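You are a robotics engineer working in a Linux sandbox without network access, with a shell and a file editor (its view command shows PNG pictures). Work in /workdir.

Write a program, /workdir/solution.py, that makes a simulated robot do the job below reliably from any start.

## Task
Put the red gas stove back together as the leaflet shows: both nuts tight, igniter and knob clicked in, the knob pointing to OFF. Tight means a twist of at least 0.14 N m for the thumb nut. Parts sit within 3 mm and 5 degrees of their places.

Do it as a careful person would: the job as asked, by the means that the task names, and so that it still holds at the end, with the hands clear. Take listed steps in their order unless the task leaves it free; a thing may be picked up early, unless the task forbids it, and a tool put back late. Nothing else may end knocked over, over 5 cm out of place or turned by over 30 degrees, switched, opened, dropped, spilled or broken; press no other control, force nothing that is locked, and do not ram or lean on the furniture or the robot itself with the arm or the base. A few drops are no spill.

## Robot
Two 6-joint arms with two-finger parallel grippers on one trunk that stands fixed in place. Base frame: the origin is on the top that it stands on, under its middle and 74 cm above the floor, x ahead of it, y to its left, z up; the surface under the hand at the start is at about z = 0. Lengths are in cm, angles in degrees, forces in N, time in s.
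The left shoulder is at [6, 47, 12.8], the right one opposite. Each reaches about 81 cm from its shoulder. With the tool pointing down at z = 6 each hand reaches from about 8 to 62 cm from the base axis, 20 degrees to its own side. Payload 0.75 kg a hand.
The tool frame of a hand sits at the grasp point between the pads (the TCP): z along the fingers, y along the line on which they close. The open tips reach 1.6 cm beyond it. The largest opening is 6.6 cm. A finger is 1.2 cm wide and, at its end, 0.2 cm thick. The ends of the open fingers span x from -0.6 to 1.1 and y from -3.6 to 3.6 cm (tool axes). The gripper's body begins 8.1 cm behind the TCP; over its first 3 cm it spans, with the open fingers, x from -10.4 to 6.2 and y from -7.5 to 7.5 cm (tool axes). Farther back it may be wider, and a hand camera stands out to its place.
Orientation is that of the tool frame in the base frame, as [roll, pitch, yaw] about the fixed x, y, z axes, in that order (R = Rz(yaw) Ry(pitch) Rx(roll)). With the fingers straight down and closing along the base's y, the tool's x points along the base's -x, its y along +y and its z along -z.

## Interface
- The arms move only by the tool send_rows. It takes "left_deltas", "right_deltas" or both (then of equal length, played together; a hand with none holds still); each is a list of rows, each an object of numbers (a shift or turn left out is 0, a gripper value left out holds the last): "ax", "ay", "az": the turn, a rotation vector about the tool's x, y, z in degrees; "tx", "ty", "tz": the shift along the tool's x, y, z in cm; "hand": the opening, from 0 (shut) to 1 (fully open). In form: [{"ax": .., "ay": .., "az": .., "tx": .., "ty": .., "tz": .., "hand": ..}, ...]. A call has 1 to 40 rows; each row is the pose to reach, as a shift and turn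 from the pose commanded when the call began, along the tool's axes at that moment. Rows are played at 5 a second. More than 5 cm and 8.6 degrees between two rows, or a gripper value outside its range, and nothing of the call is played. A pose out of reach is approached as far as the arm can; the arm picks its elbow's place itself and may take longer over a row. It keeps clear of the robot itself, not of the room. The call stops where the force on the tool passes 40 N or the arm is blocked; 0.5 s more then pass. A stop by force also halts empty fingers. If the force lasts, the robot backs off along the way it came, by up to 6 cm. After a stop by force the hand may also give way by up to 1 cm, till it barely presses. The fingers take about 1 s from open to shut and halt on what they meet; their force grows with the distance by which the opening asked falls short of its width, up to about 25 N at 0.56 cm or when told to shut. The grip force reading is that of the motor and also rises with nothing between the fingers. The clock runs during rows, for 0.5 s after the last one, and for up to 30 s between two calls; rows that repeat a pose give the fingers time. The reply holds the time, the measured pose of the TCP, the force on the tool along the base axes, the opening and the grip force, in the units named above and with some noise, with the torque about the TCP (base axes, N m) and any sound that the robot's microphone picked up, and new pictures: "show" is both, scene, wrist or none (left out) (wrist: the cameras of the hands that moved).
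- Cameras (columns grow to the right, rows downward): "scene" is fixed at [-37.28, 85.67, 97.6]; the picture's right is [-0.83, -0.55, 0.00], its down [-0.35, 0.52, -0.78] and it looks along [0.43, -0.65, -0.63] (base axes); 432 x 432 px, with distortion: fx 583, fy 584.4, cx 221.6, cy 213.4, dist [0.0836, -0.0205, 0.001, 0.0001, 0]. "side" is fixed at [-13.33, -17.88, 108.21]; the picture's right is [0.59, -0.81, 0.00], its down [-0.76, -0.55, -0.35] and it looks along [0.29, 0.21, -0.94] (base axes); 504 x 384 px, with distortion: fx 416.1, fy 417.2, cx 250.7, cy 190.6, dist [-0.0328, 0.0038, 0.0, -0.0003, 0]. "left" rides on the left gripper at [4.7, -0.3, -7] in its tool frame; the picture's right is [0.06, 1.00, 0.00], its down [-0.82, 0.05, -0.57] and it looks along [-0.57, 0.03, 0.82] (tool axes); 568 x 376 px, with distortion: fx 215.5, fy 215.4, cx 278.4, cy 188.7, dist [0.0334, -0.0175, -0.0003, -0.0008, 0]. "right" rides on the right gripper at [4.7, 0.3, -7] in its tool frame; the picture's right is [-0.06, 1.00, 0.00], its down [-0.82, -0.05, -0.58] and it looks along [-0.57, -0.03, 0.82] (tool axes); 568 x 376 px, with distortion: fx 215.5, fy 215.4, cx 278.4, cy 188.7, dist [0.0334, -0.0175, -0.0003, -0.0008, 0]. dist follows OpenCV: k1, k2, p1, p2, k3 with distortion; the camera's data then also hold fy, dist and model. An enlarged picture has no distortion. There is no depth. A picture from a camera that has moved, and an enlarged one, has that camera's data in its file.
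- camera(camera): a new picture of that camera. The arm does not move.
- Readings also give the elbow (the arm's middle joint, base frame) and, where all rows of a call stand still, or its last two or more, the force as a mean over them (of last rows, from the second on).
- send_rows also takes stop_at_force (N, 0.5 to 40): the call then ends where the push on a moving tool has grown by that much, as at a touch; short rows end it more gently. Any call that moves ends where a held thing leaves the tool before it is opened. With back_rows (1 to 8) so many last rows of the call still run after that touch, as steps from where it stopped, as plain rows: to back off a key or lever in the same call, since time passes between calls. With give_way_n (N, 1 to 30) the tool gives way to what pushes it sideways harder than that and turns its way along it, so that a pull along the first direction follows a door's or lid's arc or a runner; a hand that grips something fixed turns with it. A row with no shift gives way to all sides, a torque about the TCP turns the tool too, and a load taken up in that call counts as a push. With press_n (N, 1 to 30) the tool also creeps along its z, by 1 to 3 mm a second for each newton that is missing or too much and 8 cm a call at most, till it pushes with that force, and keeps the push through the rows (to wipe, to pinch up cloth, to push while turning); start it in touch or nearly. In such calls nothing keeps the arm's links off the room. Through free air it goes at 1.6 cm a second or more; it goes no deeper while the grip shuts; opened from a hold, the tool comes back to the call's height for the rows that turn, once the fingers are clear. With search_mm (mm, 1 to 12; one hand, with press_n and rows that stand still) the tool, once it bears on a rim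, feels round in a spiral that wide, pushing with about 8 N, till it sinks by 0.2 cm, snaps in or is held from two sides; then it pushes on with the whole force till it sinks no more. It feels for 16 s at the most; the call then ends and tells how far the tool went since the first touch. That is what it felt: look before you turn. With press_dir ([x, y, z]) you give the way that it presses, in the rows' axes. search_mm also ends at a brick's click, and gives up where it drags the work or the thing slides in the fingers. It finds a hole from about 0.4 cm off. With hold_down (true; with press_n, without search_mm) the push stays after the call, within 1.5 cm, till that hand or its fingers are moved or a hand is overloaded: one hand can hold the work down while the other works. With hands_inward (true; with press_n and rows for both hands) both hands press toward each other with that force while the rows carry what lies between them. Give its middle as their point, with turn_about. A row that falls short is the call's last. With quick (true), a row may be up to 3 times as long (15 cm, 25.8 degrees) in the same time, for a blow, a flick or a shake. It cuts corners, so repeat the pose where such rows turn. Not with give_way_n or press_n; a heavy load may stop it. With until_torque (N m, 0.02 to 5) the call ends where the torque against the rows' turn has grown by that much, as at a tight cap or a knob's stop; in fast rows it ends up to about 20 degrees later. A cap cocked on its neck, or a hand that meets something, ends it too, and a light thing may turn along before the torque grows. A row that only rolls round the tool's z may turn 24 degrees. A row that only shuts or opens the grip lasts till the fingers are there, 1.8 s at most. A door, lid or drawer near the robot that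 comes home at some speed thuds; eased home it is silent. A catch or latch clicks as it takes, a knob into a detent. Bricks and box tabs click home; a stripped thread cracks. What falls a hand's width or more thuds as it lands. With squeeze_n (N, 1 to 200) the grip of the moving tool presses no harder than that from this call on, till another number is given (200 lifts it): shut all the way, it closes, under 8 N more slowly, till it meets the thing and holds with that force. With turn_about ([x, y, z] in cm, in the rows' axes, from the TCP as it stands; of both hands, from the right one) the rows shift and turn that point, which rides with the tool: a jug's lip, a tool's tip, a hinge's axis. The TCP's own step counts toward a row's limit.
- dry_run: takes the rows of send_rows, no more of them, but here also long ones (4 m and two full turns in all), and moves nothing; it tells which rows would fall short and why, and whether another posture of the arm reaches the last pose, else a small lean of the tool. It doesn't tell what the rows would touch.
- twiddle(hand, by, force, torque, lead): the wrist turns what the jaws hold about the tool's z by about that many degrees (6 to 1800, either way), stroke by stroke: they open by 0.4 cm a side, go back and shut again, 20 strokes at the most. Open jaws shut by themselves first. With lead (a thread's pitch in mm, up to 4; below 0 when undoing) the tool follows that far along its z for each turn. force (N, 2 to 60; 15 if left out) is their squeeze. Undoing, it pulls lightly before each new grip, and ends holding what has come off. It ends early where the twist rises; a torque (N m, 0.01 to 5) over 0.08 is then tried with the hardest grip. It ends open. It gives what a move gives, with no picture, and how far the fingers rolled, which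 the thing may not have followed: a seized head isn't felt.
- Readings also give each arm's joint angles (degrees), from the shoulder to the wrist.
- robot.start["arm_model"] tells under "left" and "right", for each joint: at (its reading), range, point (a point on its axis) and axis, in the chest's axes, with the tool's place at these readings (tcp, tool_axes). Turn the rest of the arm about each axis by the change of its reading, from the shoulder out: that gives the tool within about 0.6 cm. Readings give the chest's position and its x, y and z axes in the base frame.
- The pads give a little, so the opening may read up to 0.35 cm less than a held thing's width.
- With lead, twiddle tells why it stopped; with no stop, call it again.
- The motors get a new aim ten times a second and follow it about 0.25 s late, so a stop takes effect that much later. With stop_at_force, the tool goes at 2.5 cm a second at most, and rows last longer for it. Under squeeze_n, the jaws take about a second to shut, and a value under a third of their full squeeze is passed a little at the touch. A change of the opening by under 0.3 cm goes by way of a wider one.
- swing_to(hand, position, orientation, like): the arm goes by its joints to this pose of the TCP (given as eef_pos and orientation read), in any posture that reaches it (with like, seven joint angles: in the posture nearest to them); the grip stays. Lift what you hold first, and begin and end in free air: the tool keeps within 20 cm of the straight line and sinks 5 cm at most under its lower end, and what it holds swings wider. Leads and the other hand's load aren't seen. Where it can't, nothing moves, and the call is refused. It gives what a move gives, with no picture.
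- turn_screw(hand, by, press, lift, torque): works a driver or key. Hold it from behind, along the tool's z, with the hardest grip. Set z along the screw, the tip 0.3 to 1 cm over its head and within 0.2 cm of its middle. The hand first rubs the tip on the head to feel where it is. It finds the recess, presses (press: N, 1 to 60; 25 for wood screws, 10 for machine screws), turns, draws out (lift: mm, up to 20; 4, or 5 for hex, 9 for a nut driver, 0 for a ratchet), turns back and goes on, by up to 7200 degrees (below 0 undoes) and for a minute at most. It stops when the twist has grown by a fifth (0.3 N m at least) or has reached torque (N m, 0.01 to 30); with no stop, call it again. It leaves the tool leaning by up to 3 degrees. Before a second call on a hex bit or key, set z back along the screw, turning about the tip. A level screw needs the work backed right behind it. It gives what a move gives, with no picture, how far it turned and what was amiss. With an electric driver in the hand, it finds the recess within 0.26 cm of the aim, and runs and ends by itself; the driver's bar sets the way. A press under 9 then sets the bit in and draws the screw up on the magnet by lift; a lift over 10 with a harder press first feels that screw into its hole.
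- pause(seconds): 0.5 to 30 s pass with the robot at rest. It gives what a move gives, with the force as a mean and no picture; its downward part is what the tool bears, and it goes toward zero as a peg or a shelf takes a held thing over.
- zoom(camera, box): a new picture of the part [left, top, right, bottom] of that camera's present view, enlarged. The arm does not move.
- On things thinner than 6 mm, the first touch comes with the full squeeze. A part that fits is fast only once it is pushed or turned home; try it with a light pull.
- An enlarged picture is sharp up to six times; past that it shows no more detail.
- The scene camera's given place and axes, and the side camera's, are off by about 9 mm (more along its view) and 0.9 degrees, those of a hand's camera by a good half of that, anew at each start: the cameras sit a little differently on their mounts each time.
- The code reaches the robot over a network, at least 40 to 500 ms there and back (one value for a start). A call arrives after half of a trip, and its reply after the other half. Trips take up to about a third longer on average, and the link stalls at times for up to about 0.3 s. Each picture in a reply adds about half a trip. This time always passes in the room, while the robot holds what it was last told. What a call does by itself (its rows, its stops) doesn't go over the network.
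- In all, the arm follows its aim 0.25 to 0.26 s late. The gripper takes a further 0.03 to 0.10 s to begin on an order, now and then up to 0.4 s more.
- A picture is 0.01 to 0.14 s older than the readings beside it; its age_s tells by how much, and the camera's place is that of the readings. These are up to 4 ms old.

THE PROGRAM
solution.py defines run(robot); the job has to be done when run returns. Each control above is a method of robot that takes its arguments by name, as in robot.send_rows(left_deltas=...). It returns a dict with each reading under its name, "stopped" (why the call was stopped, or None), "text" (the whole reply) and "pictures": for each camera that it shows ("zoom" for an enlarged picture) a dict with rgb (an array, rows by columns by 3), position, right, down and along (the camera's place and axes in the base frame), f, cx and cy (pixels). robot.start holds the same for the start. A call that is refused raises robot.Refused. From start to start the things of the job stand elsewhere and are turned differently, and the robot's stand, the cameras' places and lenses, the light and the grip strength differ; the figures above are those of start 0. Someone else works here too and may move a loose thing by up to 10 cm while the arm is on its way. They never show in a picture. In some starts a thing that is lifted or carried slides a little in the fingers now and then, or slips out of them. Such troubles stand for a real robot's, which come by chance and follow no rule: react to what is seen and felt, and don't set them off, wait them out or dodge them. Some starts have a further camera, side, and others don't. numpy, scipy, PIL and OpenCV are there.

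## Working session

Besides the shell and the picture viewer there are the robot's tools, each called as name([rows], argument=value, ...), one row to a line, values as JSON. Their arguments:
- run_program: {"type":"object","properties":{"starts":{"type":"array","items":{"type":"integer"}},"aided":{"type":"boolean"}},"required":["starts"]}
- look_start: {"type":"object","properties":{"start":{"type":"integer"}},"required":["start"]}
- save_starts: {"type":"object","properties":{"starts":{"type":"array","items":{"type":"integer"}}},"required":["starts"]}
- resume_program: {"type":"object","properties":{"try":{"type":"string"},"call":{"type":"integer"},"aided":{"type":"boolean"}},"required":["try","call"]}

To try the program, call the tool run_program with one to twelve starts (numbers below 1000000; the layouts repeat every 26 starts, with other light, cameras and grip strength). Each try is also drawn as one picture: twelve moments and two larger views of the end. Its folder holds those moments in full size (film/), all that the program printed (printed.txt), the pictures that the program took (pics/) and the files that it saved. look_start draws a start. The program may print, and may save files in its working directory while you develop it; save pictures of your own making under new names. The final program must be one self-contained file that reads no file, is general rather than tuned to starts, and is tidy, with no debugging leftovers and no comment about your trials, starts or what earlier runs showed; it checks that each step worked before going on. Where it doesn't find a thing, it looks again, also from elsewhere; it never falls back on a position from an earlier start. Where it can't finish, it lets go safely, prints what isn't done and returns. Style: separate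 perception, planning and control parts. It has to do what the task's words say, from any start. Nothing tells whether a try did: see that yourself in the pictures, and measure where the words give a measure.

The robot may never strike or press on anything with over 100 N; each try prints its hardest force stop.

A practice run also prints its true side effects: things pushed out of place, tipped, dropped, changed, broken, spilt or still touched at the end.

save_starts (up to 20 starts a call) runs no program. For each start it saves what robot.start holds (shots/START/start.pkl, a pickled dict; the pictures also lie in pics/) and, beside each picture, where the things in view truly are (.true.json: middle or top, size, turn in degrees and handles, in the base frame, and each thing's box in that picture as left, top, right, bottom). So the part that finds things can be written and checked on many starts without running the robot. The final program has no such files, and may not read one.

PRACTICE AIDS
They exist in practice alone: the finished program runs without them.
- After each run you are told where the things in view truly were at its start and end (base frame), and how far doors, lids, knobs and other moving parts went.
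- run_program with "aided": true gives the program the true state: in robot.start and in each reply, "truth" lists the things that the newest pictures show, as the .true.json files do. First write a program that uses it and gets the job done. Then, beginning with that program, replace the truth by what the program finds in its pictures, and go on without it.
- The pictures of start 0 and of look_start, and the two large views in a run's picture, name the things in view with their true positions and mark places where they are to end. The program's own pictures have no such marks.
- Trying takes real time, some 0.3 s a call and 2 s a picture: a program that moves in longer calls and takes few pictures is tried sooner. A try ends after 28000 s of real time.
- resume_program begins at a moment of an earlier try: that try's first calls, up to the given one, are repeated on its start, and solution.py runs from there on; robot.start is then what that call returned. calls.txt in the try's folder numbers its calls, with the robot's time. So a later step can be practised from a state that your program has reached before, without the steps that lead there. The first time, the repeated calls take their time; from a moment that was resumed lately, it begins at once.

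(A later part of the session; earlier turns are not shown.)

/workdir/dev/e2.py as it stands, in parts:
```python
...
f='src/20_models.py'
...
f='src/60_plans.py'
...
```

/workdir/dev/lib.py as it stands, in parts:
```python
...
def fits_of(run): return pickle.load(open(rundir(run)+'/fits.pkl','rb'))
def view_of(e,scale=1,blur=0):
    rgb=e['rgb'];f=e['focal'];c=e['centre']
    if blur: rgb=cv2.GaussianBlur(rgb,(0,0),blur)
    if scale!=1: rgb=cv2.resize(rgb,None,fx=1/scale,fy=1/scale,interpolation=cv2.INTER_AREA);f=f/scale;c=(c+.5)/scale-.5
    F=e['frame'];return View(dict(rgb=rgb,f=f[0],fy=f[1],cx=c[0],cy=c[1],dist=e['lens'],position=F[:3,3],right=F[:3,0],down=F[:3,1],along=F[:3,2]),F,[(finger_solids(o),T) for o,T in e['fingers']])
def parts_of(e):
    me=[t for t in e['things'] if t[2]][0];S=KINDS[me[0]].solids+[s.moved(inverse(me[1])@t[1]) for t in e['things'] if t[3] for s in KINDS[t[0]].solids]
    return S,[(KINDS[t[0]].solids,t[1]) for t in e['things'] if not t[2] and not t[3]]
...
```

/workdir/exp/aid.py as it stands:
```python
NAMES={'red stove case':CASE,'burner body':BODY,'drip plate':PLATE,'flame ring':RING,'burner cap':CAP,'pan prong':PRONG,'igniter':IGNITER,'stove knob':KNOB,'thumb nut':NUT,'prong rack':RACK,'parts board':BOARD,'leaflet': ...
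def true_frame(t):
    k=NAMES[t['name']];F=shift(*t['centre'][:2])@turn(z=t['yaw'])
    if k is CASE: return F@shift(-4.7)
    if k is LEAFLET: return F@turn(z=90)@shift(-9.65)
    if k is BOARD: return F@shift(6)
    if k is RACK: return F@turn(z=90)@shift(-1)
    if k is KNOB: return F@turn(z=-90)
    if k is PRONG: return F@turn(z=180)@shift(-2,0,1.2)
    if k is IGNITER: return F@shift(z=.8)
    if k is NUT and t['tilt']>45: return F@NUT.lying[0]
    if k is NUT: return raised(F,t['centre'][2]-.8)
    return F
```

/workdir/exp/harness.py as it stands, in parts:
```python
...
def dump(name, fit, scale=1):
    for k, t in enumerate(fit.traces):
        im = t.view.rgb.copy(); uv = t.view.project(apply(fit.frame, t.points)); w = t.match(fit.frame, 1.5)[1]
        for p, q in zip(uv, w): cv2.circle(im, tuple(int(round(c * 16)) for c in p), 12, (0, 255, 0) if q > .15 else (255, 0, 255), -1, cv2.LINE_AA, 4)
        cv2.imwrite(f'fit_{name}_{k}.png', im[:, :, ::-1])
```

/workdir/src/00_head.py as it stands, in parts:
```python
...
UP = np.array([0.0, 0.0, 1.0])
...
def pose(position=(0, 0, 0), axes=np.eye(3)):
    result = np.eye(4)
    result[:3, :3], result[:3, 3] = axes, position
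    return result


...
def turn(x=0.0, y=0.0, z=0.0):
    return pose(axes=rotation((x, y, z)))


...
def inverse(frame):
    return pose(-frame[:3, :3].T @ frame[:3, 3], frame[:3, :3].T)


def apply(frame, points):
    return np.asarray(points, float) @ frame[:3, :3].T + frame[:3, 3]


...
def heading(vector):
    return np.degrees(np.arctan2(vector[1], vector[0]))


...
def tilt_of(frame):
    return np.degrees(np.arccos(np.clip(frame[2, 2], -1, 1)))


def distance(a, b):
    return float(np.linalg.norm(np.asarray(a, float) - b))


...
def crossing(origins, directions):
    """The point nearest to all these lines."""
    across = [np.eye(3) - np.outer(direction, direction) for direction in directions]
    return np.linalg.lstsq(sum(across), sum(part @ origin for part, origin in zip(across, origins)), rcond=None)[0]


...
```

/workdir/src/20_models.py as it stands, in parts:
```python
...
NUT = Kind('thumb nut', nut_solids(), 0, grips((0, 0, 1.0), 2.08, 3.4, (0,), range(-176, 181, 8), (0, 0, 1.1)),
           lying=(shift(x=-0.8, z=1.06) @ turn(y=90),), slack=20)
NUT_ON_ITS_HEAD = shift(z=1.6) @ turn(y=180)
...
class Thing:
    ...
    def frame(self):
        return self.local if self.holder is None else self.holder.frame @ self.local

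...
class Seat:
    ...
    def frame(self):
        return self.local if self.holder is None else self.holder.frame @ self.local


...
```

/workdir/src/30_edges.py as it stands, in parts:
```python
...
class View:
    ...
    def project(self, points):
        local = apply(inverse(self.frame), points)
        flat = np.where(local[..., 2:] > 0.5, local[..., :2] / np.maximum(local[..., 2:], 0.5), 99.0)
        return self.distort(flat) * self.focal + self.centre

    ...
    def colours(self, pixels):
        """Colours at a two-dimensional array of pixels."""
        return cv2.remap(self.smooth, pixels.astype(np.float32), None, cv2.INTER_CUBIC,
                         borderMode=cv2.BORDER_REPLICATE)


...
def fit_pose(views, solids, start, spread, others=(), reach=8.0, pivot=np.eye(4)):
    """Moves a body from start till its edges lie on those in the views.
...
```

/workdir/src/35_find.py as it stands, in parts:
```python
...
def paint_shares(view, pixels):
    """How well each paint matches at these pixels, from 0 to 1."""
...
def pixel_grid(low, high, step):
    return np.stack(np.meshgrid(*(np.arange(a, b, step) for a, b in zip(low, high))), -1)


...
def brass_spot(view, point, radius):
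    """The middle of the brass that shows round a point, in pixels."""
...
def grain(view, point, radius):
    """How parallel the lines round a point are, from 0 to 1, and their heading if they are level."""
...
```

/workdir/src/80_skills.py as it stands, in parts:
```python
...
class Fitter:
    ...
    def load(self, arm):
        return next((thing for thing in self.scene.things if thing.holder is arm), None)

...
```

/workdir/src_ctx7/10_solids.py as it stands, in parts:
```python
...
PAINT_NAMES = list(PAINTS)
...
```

View /workdir/view/a.png

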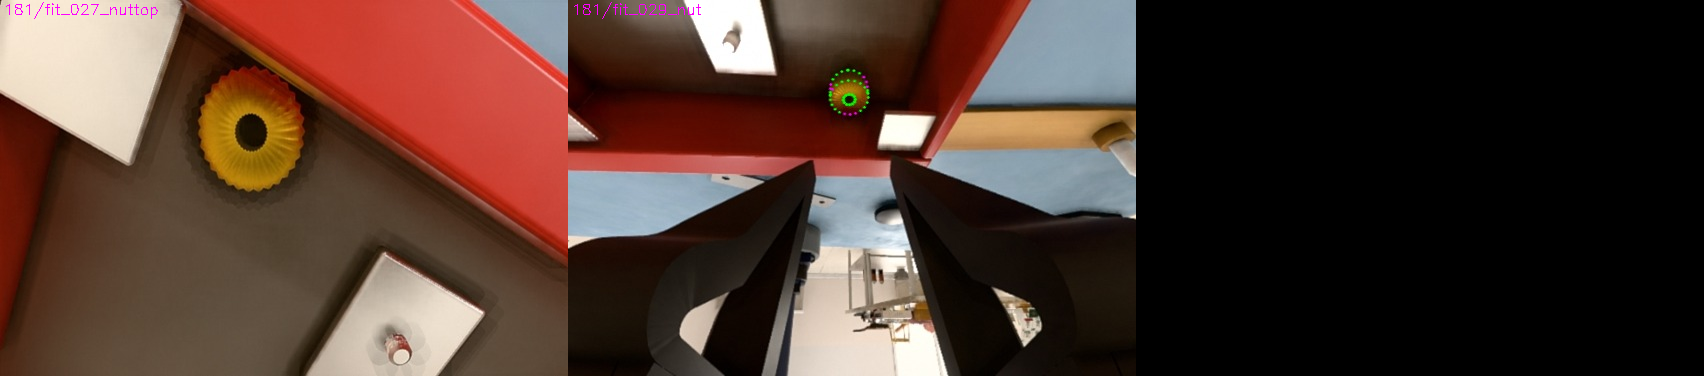

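```bash
cd /workdir && cat > dev/t2.py <<'E'
from lib import *
ims=[];pairs=[]
for s in (157,167,168,181):
    F=fits_of(f'021_start{s}')
    for a,b in zip(F,F[1:]):
        if a['name']=='nuttop': pairs.append((s,a,b))
pickle.dump(pairs,open('nutpairs.pkl','wb'))
print(len(pairs))
for s,a,b in pairs:
    t=a['truth']
    if t and 40<t['tilt']<70:
        print(s,a['n'],t['tilt'],t['yaw'])
        if len(ims)<16: ims+= [cv2.resize(a['rgb'],None,fx=.75,fy=.75),cv2.resize(b['rgb'],None,fx=.75,fy=.75)]
rows=[np.hstack(ims[i:i+4]) for i in range(0,16,4)]
cv2.imwrite('../view/a.png',np.vstack(rows)[:,:,::-1])
print(pairs[0][1]['truth'])
E
cd dev && python3 t2.py
```

```text
41
157 14 56 -171.0
157 16 56 -171.0
157 18 56 -171.0
157 22 56 28.0
157 24 56 28.0
157 26 56 28.0
157 28 56 84.0
157 32 56 28.0
157 38 56 28.0
167 18 56 136.0
167 22 56 -40.0
167 24 56 -40.0
167 32 56 -40.0
168 26 56 90.0
181 14 56 -50.0
{'name': 'thumb nut', 'centre': [51.8, -36.9, 0.8], 'size': [2.2, 2.1, 1.6], 'yaw': -47.0, 'tilt': 0, 'foot_top_z': [0.0, 1.6]}
```

View /workdir/view/a.png

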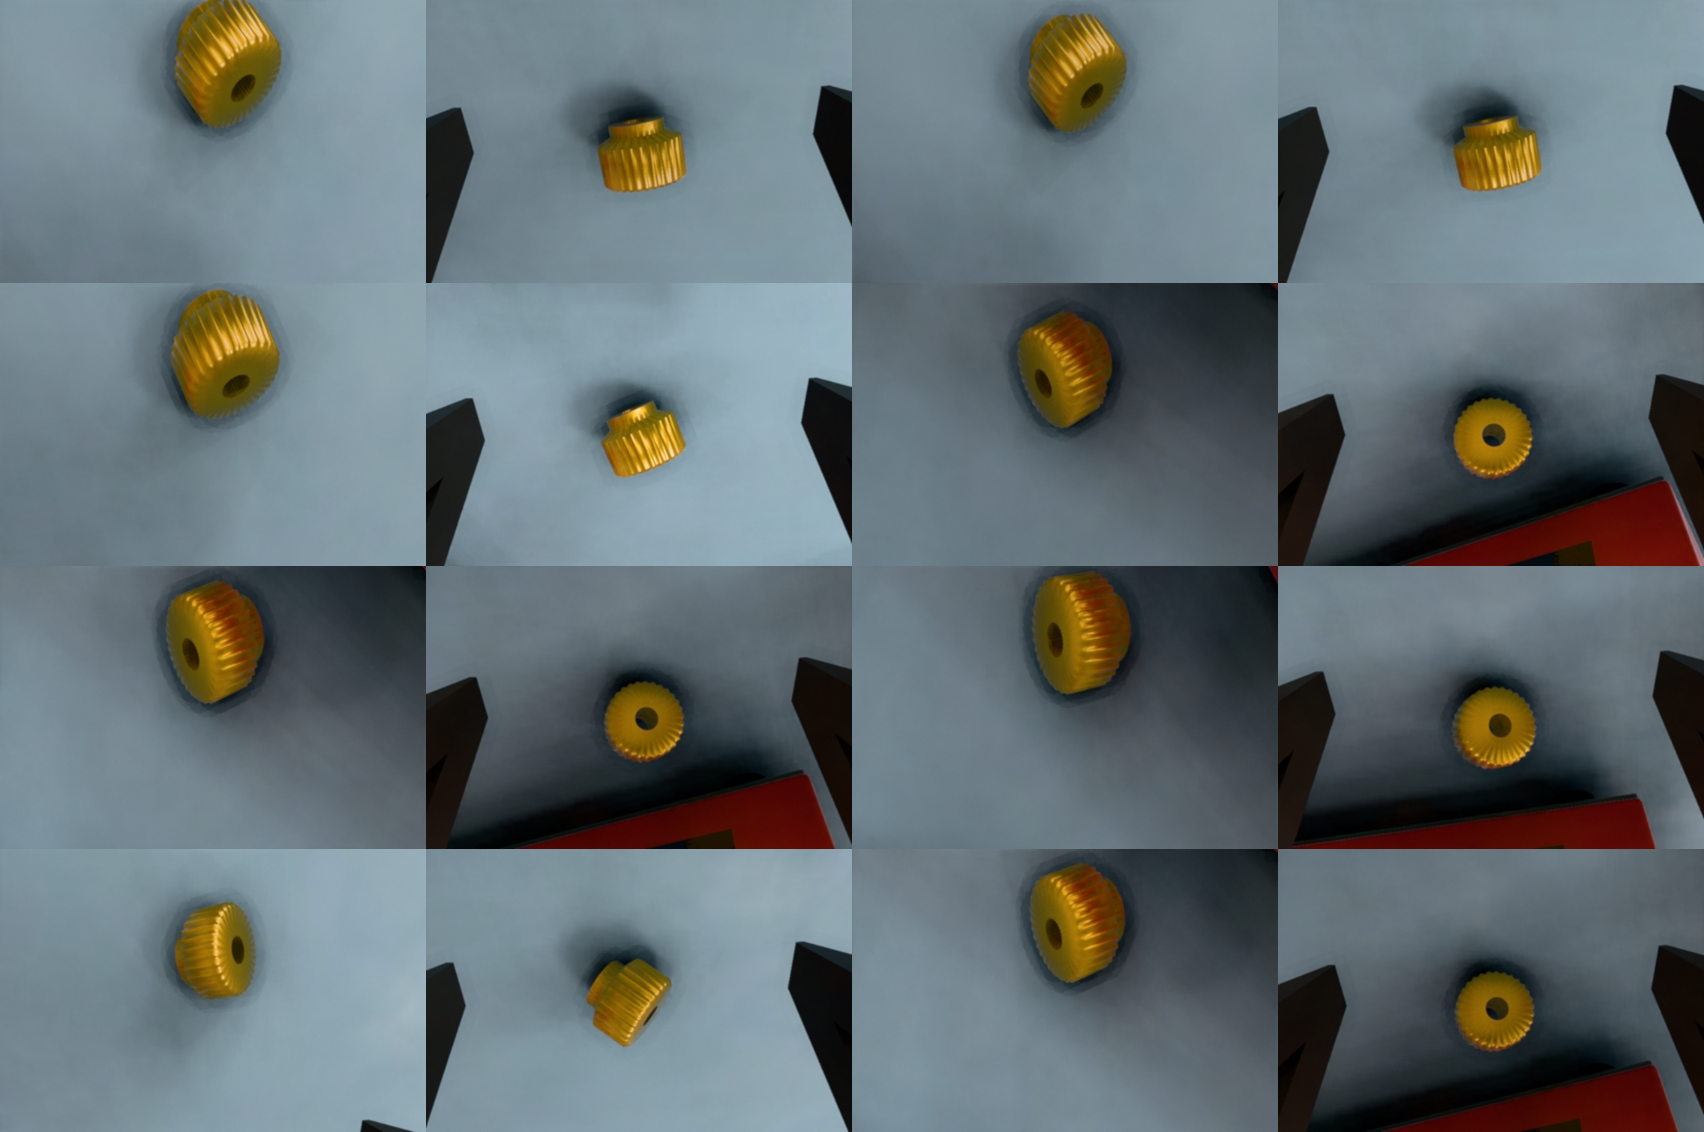

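```bash
cd /workdir && cat > dev/t3.py <<'E'
from lib import *
import time
pairs=pickle.load(open('nutpairs.pkl','rb'))
TIPPED=turn(y=56)
def read(top,side,mid,others):
    rays=[v.rays(brass_spot(v,mid,1.6)) for v in (top,side)]
    place=crossing([v.frame[:3,3] for v in (top,side)],rays)
    parallel,yaw=grain(top,place+0.8*UP,0.6)
    rated=[]
    for rest in [turn(z=yaw+end)@turn(y=t) for t in (90,56) for end in (0,180)]+[np.eye(4),NUT_ON_ITS_HEAD]:
        start=pose(place-apply(rest,NUT.middle))@rest
        fit=fit_pose([top,side],NUT.solids,start,(0.3,0.3,0.3,6,6,6),others,top.focal[0]/40,inverse(start)@pose(place))
        rated.append((fit.support,tilt_of(rest),tilt_of(fit.frame),heading(fit.frame[:3,2]),apply(fit.frame,NUT.middle)[2]))
    return parallel,yaw,rated
for s,a,b in pairs:
    t=a['truth']
    top,side=view_of(a),view_of(b);top.table=side.table=a['table']
    S,others=parts_of(a)
    p,y,r=read(top,side,apply(a['start'],NUT.middle),others)
    k=max(r);ok=abs(k[1]-t['tilt'])<10
    print(s,a['n'],'true t%d y%d'%(t['tilt'],t['yaw']),'par %.2f yaw %.0f |'%(p,y),' '.join('%.2f(t%.0f)'%(q[0],q[2]) for q in r),'-> t%.0f h%.0f z%.2f'%k[2:],'' if ok else 'WRONG')
E
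cd dev && OMP_NUM_THREADS=1 python3 t3.py
```

```text
157 1 true t0 y-47 par 0.17 yaw -77 | 0.28(t80) 0.25(t99) 0.37(t50) 0.23(t67) 0.55(t2) 0.36(t174) -> t2 h56 z1.03 
157 5 true t0 y175 par 0.10 yaw 94 | 0.27(t98) 0.20(t89) 0.21(t45) 0.30(t62) 0.54(t3) 0.32(t177) -> t3 h130 z0.99 
157 10 true t180 y152 par 0.13 yaw -7 | 0.30(t100) 0.28(t91) 0.19(t72) 0.40(t62) 0.39(t5) 0.48(t178) -> t178 h134 z1.07 
157 14 true t56 y-171 par 0.53 yaw 100 | 0.27(t93) 0.17(t87) 0.43(t56) 0.25(t53) 0.35(t23) 0.27(t173) -> t56 h101 z1.16 
157 16 true t56 y-171 par 0.52 yaw 100 | 0.29(t93) 0.28(t85) 0.45(t56) 0.30(t46) 0.36(t15) 0.32(t172) -> t56 h100 z1.15 
157 18 true t56 y-171 par 0.53 yaw 102 | 0.31(t100) 0.22(t94) 0.51(t56) 0.33(t46) 0.40(t6) 0.31(t176) -> t56 h100 z1.15 
157 22 true t56 y28 par 0.11 yaw -20 | 0.17(t92) 0.18(t107) 0.51(t51) 0.14(t71) 0.29(t8) 0.21(t171) -> t51 h-42 z1.03 
157 24 true t56 y28 par 0.12 yaw -15 | 0.18(t87) 0.17(t110) 0.44(t57) 0.14(t72) 0.23(t7) 0.21(t171) -> t57 h-37 z1.09 
157 26 true t56 y28 par 0.06 yaw -26 | 0.22(t94) 0.20(t103) 0.48(t57) 0.17(t69) 0.28(t12) 0.17(t170) -> t57 h-38 z1.15 
157 28 true t56 y84 par 0.29 yaw 73 | 0.24(t88) 0.24(t91) 0.28(t55) 0.31(t65) 0.33(t9) 0.25(t167) -> t9 h173 z1.04 WRONG
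157 32 true t56 y28 par 0.10 yaw -14 | 0.19(t86) 0.17(t112) 0.44(t57) 0.12(t69) 0.26(t8) 0.21(t170) -> t57 h-37 z1.13 
157 34 true t90 y89 par 0.69 yaw 4 | 0.44(t92) 0.50(t88) 0.27(t58) 0.23(t64) 0.34(t5) 0.26(t175) -> t88 h-178 z1.15 
157 38 true t56 y28 par 0.16 yaw -30 | 0.19(t88) 0.22(t106) 0.54(t53) 0.17(t73) 0.34(t8) 0.21(t170) -> t53 h-43 z1.14 
167 1 true t0 y110 par 0.17 yaw -22 | 0.28(t99) 0.19(t87) 0.19(t72) 0.26(t52) 0.56(t5) 0.25(t176) -> t5 h73 z0.69 
167 5 true t90 y-93 par 0.79 yaw -3 | 0.58(t91) 0.30(t98) 0.46(t85) 0.34(t72) 0.41(t5) 0.31(t170) -> t91 h-4 z1.10 
167 9 true t90 y-69 par 0.83 yaw 19 | 0.34(t96) 0.57(t91) 0.18(t66) 0.37(t65) 0.36(t4) 0.26(t179) -> t91 h-159 z0.87 
167 13 true t180 y49 par 0.17 yaw 93 | 0.18(t94) 0.20(t99) 0.24(t51) 0.25(t63) 0.42(t9) 0.69(t179) -> t179 h159 z0.94 
167 18 true t56 y136 par 0.24 yaw -122 | 0.25(t94) 0.29(t98) 0.34(t48) 0.21(t67) 0.32(t6) 0.29(t173) -> t48 h-123 z1.21 
167 22 true t56 y-40 par 0.51 yaw 66 | 0.24(t80) 0.22(t110) 0.45(t56) 0.34(t45) 0.37(t17) 0.27(t170) -> t56 h72 z1.19 
167 24 true t56 y-40 par 0.80 yaw 72 | 0.24(t88) 0.19(t93) 0.30(t40) 0.17(t69) 0.35(t5) 0.32(t161) -> t5 h-106 z1.96 WRONG
167 26 true t180 y109 par 0.33 yaw -168 | 0.24(t92) 0.30(t92) 0.30(t72) 0.20(t52) 0.53(t7) 0.58(t178) -> t178 h172 z2.84 
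167 32 true t56 y-40 par 0.42 yaw 66 | 0.28(t82) 0.20(t104) 0.48(t56) 0.42(t43) 0.41(t6) 0.27(t169) -> t56 h72 z1.24 
167 34 true t0 y179 par 0.16 yaw 127 | 0.24(t109) 0.24(t90) 0.23(t59) 0.35(t53) 0.59(t2) 0.33(t173) -> t2 h167 z0.86 
168 1 true t0 y127 par 0.07 yaw 46 | 0.04(t95) 0.11(t84) 0.06(t84) 0.14(t50) 0.34(t4) 0.30(t177) -> t4 h-115 z0.67 
168 4 true t0 y-149 par 0.12 yaw 61 | 0.26(t99) 0.16(t102) 0.24(t50) 0.32(t58) 0.73(t1) 0.39(t178) -> t1 h-22 z1.43 
168 8 true t0 y127 par 0.26 yaw 91 | 0.24(t90) 0.19(t88) 0.21(t65) 0.31(t57) 0.74(t2) 0.34(t179) -> t2 h48 z0.90 
168 12 true t0 y-70 par 0.06 yaw 93 | 0.22(t93) 0.27(t85) 0.27(t88) 0.40(t52) 0.63(t2) 0.28(t165) -> t2 h67 z0.88 
168 16 true t0 y-21 par 0.19 yaw 91 | 0.23(t89) 0.17(t97) 0.17(t68) 0.30(t58) 0.71(t3) 0.29(t178) -> t3 h34 z0.93 
168 20 true t90 y-178 par 0.83 yaw -87 | 0.49(t91) 0.50(t95) 0.36(t81) 0.18(t57) 0.26(t3) 0.23(t172) -> t95 h91 z1.24 
168 24 true t90 y50 par 0.79 yaw -40 | 0.52(t91) 0.28(t96) 0.28(t59) 0.24(t71) 0.33(t3) 0.28(t168) -> t91 h-40 z3.12 
168 26 true t56 y90 par 0.26 yaw 48 | 0.25(t117) 0.15(t103) 0.20(t35) 0.43(t56) 0.22(t12) 0.26(t174) -> t56 h-121 z1.03 
168 30 true t90 y50 par 0.80 yaw 139 | 0.25(t91) 0.56(t90) 0.24(t68) 0.24(t55) 0.35(t18) 0.28(t164) -> t90 h-40 z3.18 
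181 1 true t0 y91 par 0.18 yaw 62 | 0.29(t99) 0.27(t100) 0.26(t64) 0.35(t55) 0.61(t5) 0.37(t176) -> t5 h143 z0.85 
181 5 true t90 y-77 par 0.78 yaw 6 | 0.41(t92) 0.57(t90) 0.18(t61) 0.34(t62) 0.33(t7) 0.24(t170) -> t90 h-166 z1.21 
181 10 true t0 y68 par 0.22 yaw -24 | 0.35(t105) 0.25(t99) 0.24(t70) 0.38(t50) 0.64(t5) 0.36(t173) -> t5 h76 z0.95 
181 14 true t56 y-50 par 0.31 yaw 71 | 0.27(t99) 0.10(t90) 0.26(t52) 0.30(t61) 0.28(t20) 0.25(t165) -> t61 h-100 z1.52 
181 18 true t90 y-177 par 0.79 yaw -85 | 0.37(t86) 0.50(t96) 0.26(t62) 0.38(t75) 0.37(t4) 0.28(t176) -> t96 h93 z1.27 
181 23 true t0 y108 par 0.28 yaw -23 | 0.29(t101) 0.31(t99) 0.18(t73) 0.32(t51) 0.51(t5) 0.30(t173) -> t5 h62 z0.93 
181 27 true t0 y-112 par 0.25 yaw 25 | 0.19(t101) 0.21(t84) 0.22(t68) 0.28(t51) 0.63(t3) 0.38(t174) -> t3 h91 z2.72 
181 30 true t0 y-112 par 0.26 yaw -20 | 0.09(t84) 0.12(t94) 0.11(t59) 0.11(t69) 0.18(t19) 0.19(t173) -> t173 h125 z1.67 WRONG
181 32 true t0 y-112 par 0.28 yaw 27 | 0.17(t92) 0.18(t86) 0.21(t69) 0.27(t52) 0.67(t1) 0.47(t176) -> t1 h-55 z2.78 
```

```bash
cd /workdir && cat src/35_find.py; sed -n '/^def cast_rays/,/^def least_gap/p' src/10_solids.py; sed -n 1,30p src/10_solids.py
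```

```text
# ======================================================================================
# Perception: finding things by their colours
# ======================================================================================

# For each paint its tone less the table's, and how far that varies.
TONES = {
    'table': ((-0.1, 0.0, 0.0), (0.5, 0.07, 0.07)), 'red': ((-0.85, 1.3, 0.4), (0.6, 0.3, 0.25)),
    'steel': ((0.0, 0.23, 0.19), (0.4, 0.08, 0.09)), 'cast': ((-0.4, 0.21, 0.17), (0.45, 0.08, 0.09)),
    'floor': ((-0.95, 0.44, 0.43), (0.35, 0.17, 0.15)), 'black': ((-1.25, 0.25, 0.23), (0.42, 0.15, 0.2)),
    'wood': ((-0.4, 0.46, 0.77), (0.4, 0.09, 0.2)), 'white': ((0.1, 0.23, 0.17), (0.5, 0.15, 0.1)),
}


def table_tone(pictures):
    """The tone of the table top: the bluest wide surface in these pictures."""
    tones = np.concatenate([tone(picture['rgb'][:180:4, ::4].astype(float)).reshape(-1, 3) for picture in pictures])
    blueness = -tones[:, 1:].sum(1)
    return np.median(tones[np.abs(blueness - np.percentile(blueness, 88)) < 0.05], axis=0)


def paint_shares(view, pixels):
    """How well each paint matches at these pixels, from 0 to 1."""
    column, row = np.moveaxis(np.clip(np.rint(pixels), 0, view.size - 1).astype(int), -1, 0)
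    tones = tone(view.smooth[row, column]) - view.table
    shares = np.full((*tones.shape[:-1], len(PAINTS)), 0.5, np.float32)
    for name, (mean, spread) in TONES.items():
        likeness = 1.6 * np.exp(-0.5 * (((tones - mean) / spread) ** 2).sum(-1))
        shares[..., PAINT_NAMES.index(name)] = np.minimum(likeness, 1)
    yellowness = tones[..., 2] - 1.2 * np.maximum(tones[..., 1], 0.3)
    shares[..., PAINT_NAMES.index('brass')] = np.clip((yellowness - 0.25) / 0.3, 0, 1)
    return shares


def pixel_grid(low, high, step):
    return np.stack(np.meshgrid(*(np.arange(a, b, step) for a, b in zip(low, high))), -1)


class Chart:
    """What paint the views show over a level grid, at any height, where nothing known is in the way."""

    def __init__(self, views, known, middle, half, step):
        self.step, self.layers, self.sources = step, {}, []
        self.cells = pixel_grid(np.subtract(middle, half), np.add(middle, half), step)
        for view in views:
            pixels = pixel_grid((1.5, 1.5), view.size + 2, 4)
            depth, _, _, owner = cast_rays([*view.fingers, *known], view.frame[:3, 3], view.rays(pixels).reshape(-1, 3))
            hidden = np.where(owner >= 0, depth, np.inf).reshape(pixels.shape[:2]).astype(np.float32)
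            if view.shares is None:
                view.shares = paint_shares(view, pixel_grid((0, 0), view.size, 1))
            self.sources.append((view, view.shares, cv2.erode(hidden, np.ones((3, 3)))))

    def layer(self, height):
        if height not in self.layers:
            points = np.dstack([self.cells, np.full(self.cells.shape[:2], height)])
            total = np.full((*points.shape[:2], 1), 1e-12, np.float32)
            sums = total * np.r_[0.6, np.full(len(PAINTS) - 1, 0.15)].astype(np.float32)
            for view, shares, hidden in self.sources:
                pixels = view.project(points)
                seen = np.nonzero(view.holds(pixels, 1))
                column, row = np.rint(pixels[seen]).astype(int).T
                span = np.linalg.norm(points[seen] - view.frame[:3, 3], axis=1)
                free = hidden[row // 4, column // 4] > span + 3
                weight = (free * ((view.frame[2, 3] - height) / span ** 3) ** 2)[:, None]
                total[seen] += weight
                sums[seen] += weight * shares[row, column]
            self.layers[height] = np.ascontiguousarray(np.moveaxis(sums / total, 2, 0))
        return self.layers[height]

    def mean(self, points, paints):
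        """For each cell, how well these points match their paints when their origin lies on it."""
        rows, columns = self.cells.shape[:2]
        total = np.zeros((rows, columns), np.float32)
        for (x, y), z, paint in zip(np.rint(points[:, :2] / self.step).astype(int), points[:, 2], paints):
            if abs(x) < columns and abs(y) < rows:
                part = self.layer(float(np.rint(z / 0.8) * 0.8))[paint]
                total[max(-y, 0):rows - max(y, 0), max(-x, 0):columns - max(x, 0)] += (
                    part[max(y, 0):rows + min(y, 0), max(x, 0):columns + min(x, 0)])
        return total / len(points)

    def candidates(self, solids, rest, yaws, period, count, grounds=('table',)):
        """The poses at which a body that rests like this, with these paints round it, matches best."""
        skin = apply(rest, np.concatenate([solid.skin(1.0) for solid in solids]))
        low, high = skin.min(0)[:2], skin.max(0)[:2]
        step = np.sqrt(np.prod(high - low)) / 11
        gap = 0.6 + 0.25 * min(np.ptp(skin[:, 2]), 6)
        flat = pixel_grid(low - gap - 2 * step, high + gap + 2 * step, step)
        ground, eye = np.c_[flat.reshape(-1, 2), np.full(flat.size // 2, skin[:, 2].min())], 1e4 * UP
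        rays = unit(ground - eye)
        depth, paint, _, owner = cast_rays([(solids, rest)], eye, rays)
        tops = eye + depth[:, None] * rays
        inside = np.flatnonzero((owner == 0) & (tops[:, 2] < 10))
        away = step * cv2.distanceTransform((owner < 0).reshape(flat.shape[:2]).astype(np.uint8), cv2.DIST_L2, 5)
        outside = np.flatnonzero((away > gap) & (away < gap + 1.5 * step))
        outside = outside[::len(outside) // 40 + 1]

        def score(spin):
            setting = sum(self.mean(apply(spin, ground[outside]), np.full(len(outside), PAINT_NAMES.index(name)))
                          for name in grounds)
            return self.mean(apply(spin, tops[inside]), paint[inside]) * np.minimum(setting, 1) ** 2

        scores, found = np.array([score(turn(z=yaw)) for yaw in yaws]), []
        for _ in range(count):
            best = np.unravel_index(scores.argmax(), scores.shape)
            place = self.cells[best[1:]]
            found.append(shift(*place) @ turn(z=yaws[best[0]]) @ rest)
            near = np.linalg.norm(self.cells - place, axis=2) < max(4 * step, 2.0)
            alike = np.abs(wrap(np.subtract(yaws, yaws[best[0]]), period or 360)) < 35
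            scores[alike[:, None, None] & near] = 0
        return found


def coverage(view, solids, frame, others):
    """How many pixels a body covers in a view, and how well they match its paints."""
    corners = view.project(apply(frame, np.concatenate([solid.skin(3.0) for solid in solids])))
    low, high = np.clip([corners.min(0), corners.max(0)], 0, view.size - 1)
    if (high - low).min() < 2:
        return 0.0, 0.0
    step = max(np.sqrt(np.prod(high - low)) / 30, 1)
    pixels = pixel_grid(low, high, step).reshape(-1, 2)
    _, paint, _, owner = cast_rays([(solids, frame), *view.fingers, *others], view.frame[:3, 3], view.rays(pixels))
    own = np.flatnonzero(owner == 0)
    if len(own) < 4:
        return 0.0, 0.0
    return len(own) * step ** 2, float(paint_shares(view, pixels[own])[np.arange(len(own)), paint[own]].mean())


def verify(views, solids, start, known, reach=6.0):
    """Fits a body that lies on the table in the two views that show most of it; rates it from 0 to 1."""
    views = sorted(views, key=lambda view: -coverage(view, solids, start, known)[0])[:2]
    lying = pose(axes=start[:3, :3].T)
    fit = fit_pose(views, solids, start, (1, 1, 0.1, 0.3, 0.3, 10), known, reach, pivot=lying)
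    areas, shares = np.array([coverage(view, solids, fit.frame, known) for view in views]).T
    return fit.support * (areas @ shares) / (areas.sum() + 20), fit.frame


def brass_spot(view, point, radius):
    """The middle of the brass that shows round a point, in pixels."""
    middle, span = view.project(point), radius * view.focal[0] / distance(view.frame[:3, 3], point)
    pixels = pixel_grid((0, 0), view.size, 4)
    brass = paint_shares(view, pixels)[..., PAINT_NAMES.index('brass')] + 1e-6
    for reach in (1.6, 1.2, 1.0, 1.0):
        near = np.linalg.norm(pixels - middle, axis=2) < reach * span
        middle = np.average(pixels[near], 0, brass[near]) if near.any() else middle
    return middle


def grain(view, point, radius):
    """How parallel the lines round a point are, from 0 to 1, and their heading if they are level."""
    middle, span = view.project(point), radius * view.focal[0] / distance(view.frame[:3, 3], point)
    pixels = pixel_grid(middle - span, middle + span, span / 15)
    down, right = np.gradient(view.colours(pixels)[..., :2].sum(2))
    slopes = (right + 1j * down)[np.linalg.norm(pixels - middle, axis=2) < span]
    mean = (np.abs(slopes) * np.exp(2j * np.angle(slopes))).sum() / (np.abs(slopes).sum() + 1e-6)
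    along = np.array([-np.sin(np.angle(mean) / 2), np.cos(np.angle(mean) / 2)])
    first, last = view.on_plane([middle - along, middle + along], point[2])
    return abs(mean), heading(last - first)
def cast_rays(bodies, eye, rays):
    """Depth, paint, normal and body number of what each unit ray meets first, else of the table."""
    with np.errstate(divide='ignore'):
        depth = np.where(rays[:, 2] < 0, (eye[2] + 1.0) / -rays[:, 2], np.inf)
    paint, owner = np.zeros(len(rays), int), np.full(len(rays), -1)
    normal = np.tile(UP, (len(rays), 1))
    for number, (solids, frame) in enumerate(bodies):
        origin, local = apply(inverse(frame), eye), rays @ frame[:3, :3]
        for solid in solids:
            offset = solid.centre - origin
            near = np.flatnonzero(offset @ offset - (local @ offset) ** 2 <= solid.radius ** 2 + 1e-6)
            if len(near):
                reach, facing = solid.hit(origin, local[near])
                first = reach < depth[near]
                near = near[first]
                depth[near], paint[near], owner[near] = reach[first], solid.paint, number
                normal[near] = facing[first] @ frame[:3, :3].T
    return depth, paint, normal, owner


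def least_gap(points, bodies, enough):
# ======================================================================================
# Solids: shapes that can be hit by rays and that know their outline
# ======================================================================================

PAINTS = {
    'table': (110, 145, 165), 'red': (190, 45, 30), 'steel': (190, 186, 172),
    'cast': (130, 126, 115), 'floor': (88, 75, 58), 'black': (44, 41, 36),
    'brass': (190, 150, 25), 'wood': (180, 132, 62), 'white': (222, 220, 214),
    'copper': (200, 105, 30), 'finger': (32, 29, 25), 'unknown': (128, 128, 128),
}
PAINT_NAMES = list(PAINTS)
PAINT_COLOURS = np.array(list(PAINTS.values()), float)
DARK = [PAINT_NAMES.index(name) for name in ('black', 'finger')]


class Block:
    """A convex solid given by its corners; bevel is the radius of its edges, bore that of a hole down its middle."""

    def __init__(self, corners, paint, bevel=0.0, traced=True, bore=0.0):
        self.corners, self.bore = np.asarray(corners, float), bore
        self.paint, self.bevel, self.traced = PAINT_NAMES.index(paint), bevel, traced
        hull = ConvexHull(self.corners)
        normals = hull.equations[:, :3]
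        self.planes = np.unique(hull.equations.round(6), axis=0)
        edges = {}
        for i, neighbours in enumerate(hull.neighbors):
            for j in neighbours:
                if j > i and normals[i] @ normals[j] < 0.9999:
                    ends = tuple(sorted(set(hull.simplices[i]) & set(hull.simplices[j])))
                    edges[ends] = (normals[i], normals[j])
```

```bash
cd /workdir && cat > dev/t4.py <<'E'
from lib import *
pairs=pickle.load(open('nutpairs.pkl','rb'))
tiles=[]
for s,a,b in pairs:
    row=[]
    for e in (a,b):
        v=view_of(e);v.table=e['table'];mid=apply(a['start'],NUT.middle)
        c=brass_spot(v,mid,1.6);span=1.8*v.focal[0]/distance(v.frame[:3,3],mid)
        px=pixel_grid(c-span,c+span*.999,span/40)[:80,:80]
        br=paint_shares(v,px)[...,PAINT_NAMES.index('brass')]
        row+=[v.colours(px).clip(0,255).astype(np.uint8),np.repeat((br*255).astype(np.uint8)[...,None],3,2)]
    tiles.append(np.hstack(row))
while len(tiles)%5: tiles.append(tiles[0]*0)
cv2.imwrite('../view/a.png',np.vstack([np.hstack(tiles[i:i+5]) for i in range(0,len(tiles),5)])[:,:,::-1])
E
cd dev && OMP_NUM_THREADS=1 python3 t4.py
```

```text
(no output)
```

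View /workdir/view/a.png

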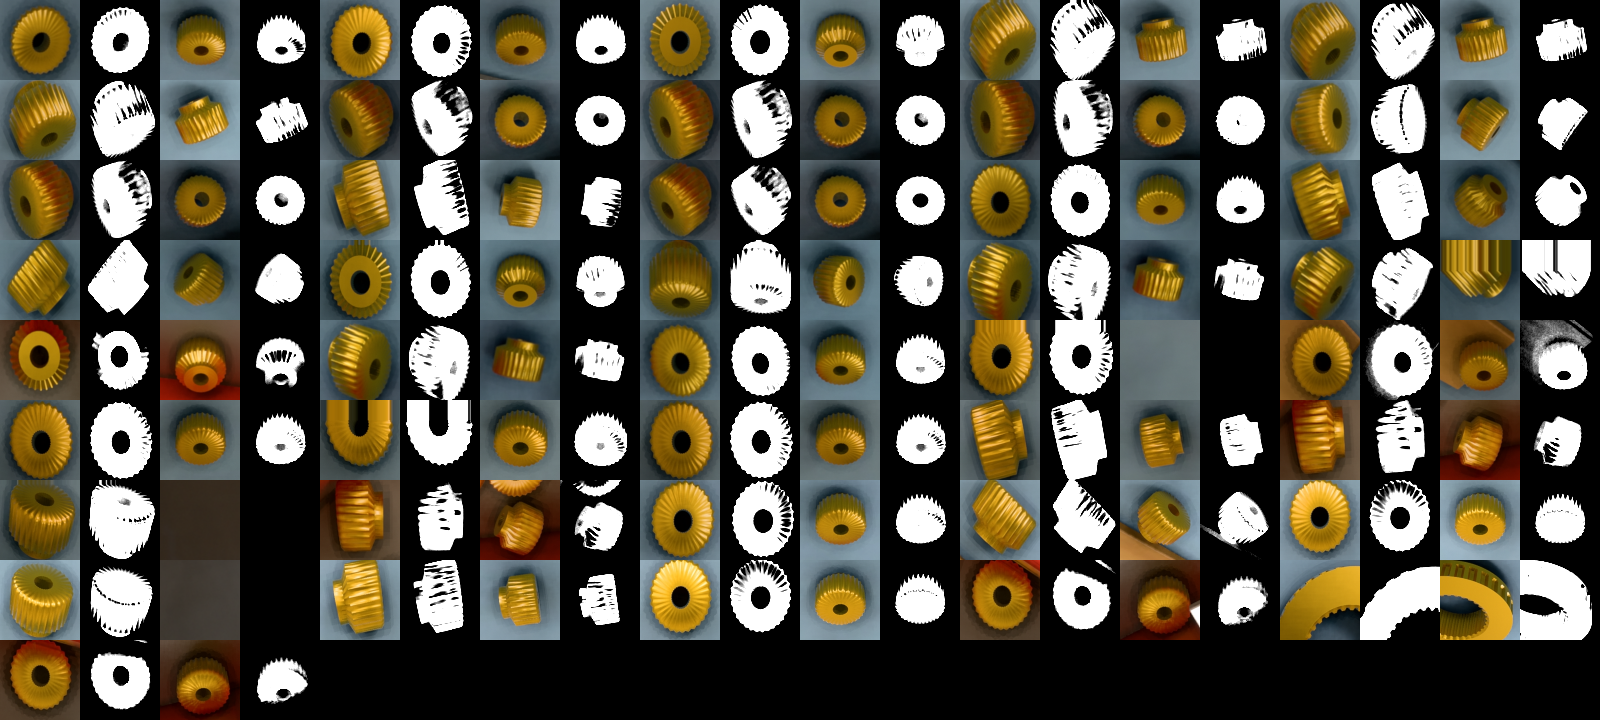

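```bash
cd /workdir && cat > dev/t5.py <<'E'
from lib import *
pairs=pickle.load(open('nutpairs.pkl','rb'))
ims=[]
for s,a,b in pairs:
    if (s,a['n']) in ((168,1),(168,26),(181,14),(167,24),(168,12)):
        for e in (a,b):
            v=view_of(e);mid=apply(a['start'],NUT.middle)
            print(s,e['n'],e['call'],'nut',mid.round(1),'cam',v.frame[:3,3].round(1),'along',v.frame[:3,2].round(2),'px',v.project(mid).round(),'f',v.focal[0].round(),'tool',e['fingers'][0][1][:3,3].round(1),e['fingers'][0][1][:3,2].round(2))
            ims.append(cv2.resize(e['rgb'],None,fx=.6,fy=.6))
cv2.imwrite('../view/a.png',np.vstack([np.hstack(ims[0::2]),np.hstack(ims[1::2])])[:,:,::-1])
E
cd dev && OMP_NUM_THREADS=1 python3 t5.py
```

```text
167 24 164 nut [ 8.5 -3.4  0.8] cam [ 7.6 -6.5 17.8] along [ 0.57  0.12 -0.81] px [270. 189.] f 702.0 tool [12.3 -5.9 11.4] [-0.    0.01 -1.  ]
167 25 164 nut [ 8.5 -3.4  0.8] cam [14.3 -7.6 22.4] along [-0.54 -0.49 -0.68] px [298. -62.] f 979.0 tool [  9.6 -11.2  17.2] [-0.15 -0.14 -0.98]
168 1 24 nut [ 12.4 -22.5   0.8] cam [ 12.  -21.9  14.5] along [ 0.12  0.56 -0.82] px [300.  82.] f 686.0 tool [ 13.3 -17.8   6.9] [-0.  0. -1.]
168 2 24 nut [ 12.4 -22.5   0.8] cam [ 10.4 -30.9  11.4] along [ 0.15  0.71 -0.69] px [293. 191.] f 638.0 tool [ 11.9 -25.3   4.8] [ 0.03  0.2  -0.98]
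168 12 71 nut [  6.3 -24.4   0.8] cam [  5.6 -24.   14.5] along [-0.03  0.56 -0.83] px [293.  99.] f 698.0 tool [  5.8 -19.8   6.9] [-0.   -0.01 -1.  ]
168 13 71 nut [  6.3 -24.4   0.8] cam [  6.6 -33.2  11.3] along [-0.05  0.72 -0.69] px [282. 191.] f 684.0 tool [  6.6 -27.4   4.8] [-0.02  0.2  -0.98]
168 26 131 nut [  7.4 -27.4   0.8] cam [  6.9 -26.6  14.4] along [ 0.14  0.55 -0.82] px [302.  79.] f 686.0 tool [  8.4 -22.6   6.8] [ 0. -0. -1.]
168 27 131 nut [  7.4 -27.4   0.8] cam [  3.2 -60.8  18.9] along [ 0.17  0.71 -0.69] px [286. 191.] f 972.0 tool [  4.9 -55.3  12.4] [ 0.04  0.2  -0.98]
181 14 82 nut [ 26.2 -47.7   0.8] cam [ 25.8 -47.5  13.7] along [ 0.56 -0.08 -0.82] px [296. 125.] f 580.0 tool [ 30.8 -48.    6.8] [ 0. -0. -1.]
181 15 82 nut [ 26.2 -47.7   0.8] cam [ -7.9 -45.6  18.5] along [ 0.71 -0.14 -0.69] px [288. 192.] f 972.0 tool [ -1.7 -46.5  12.7] [ 0.2  -0.02 -0.98]
```

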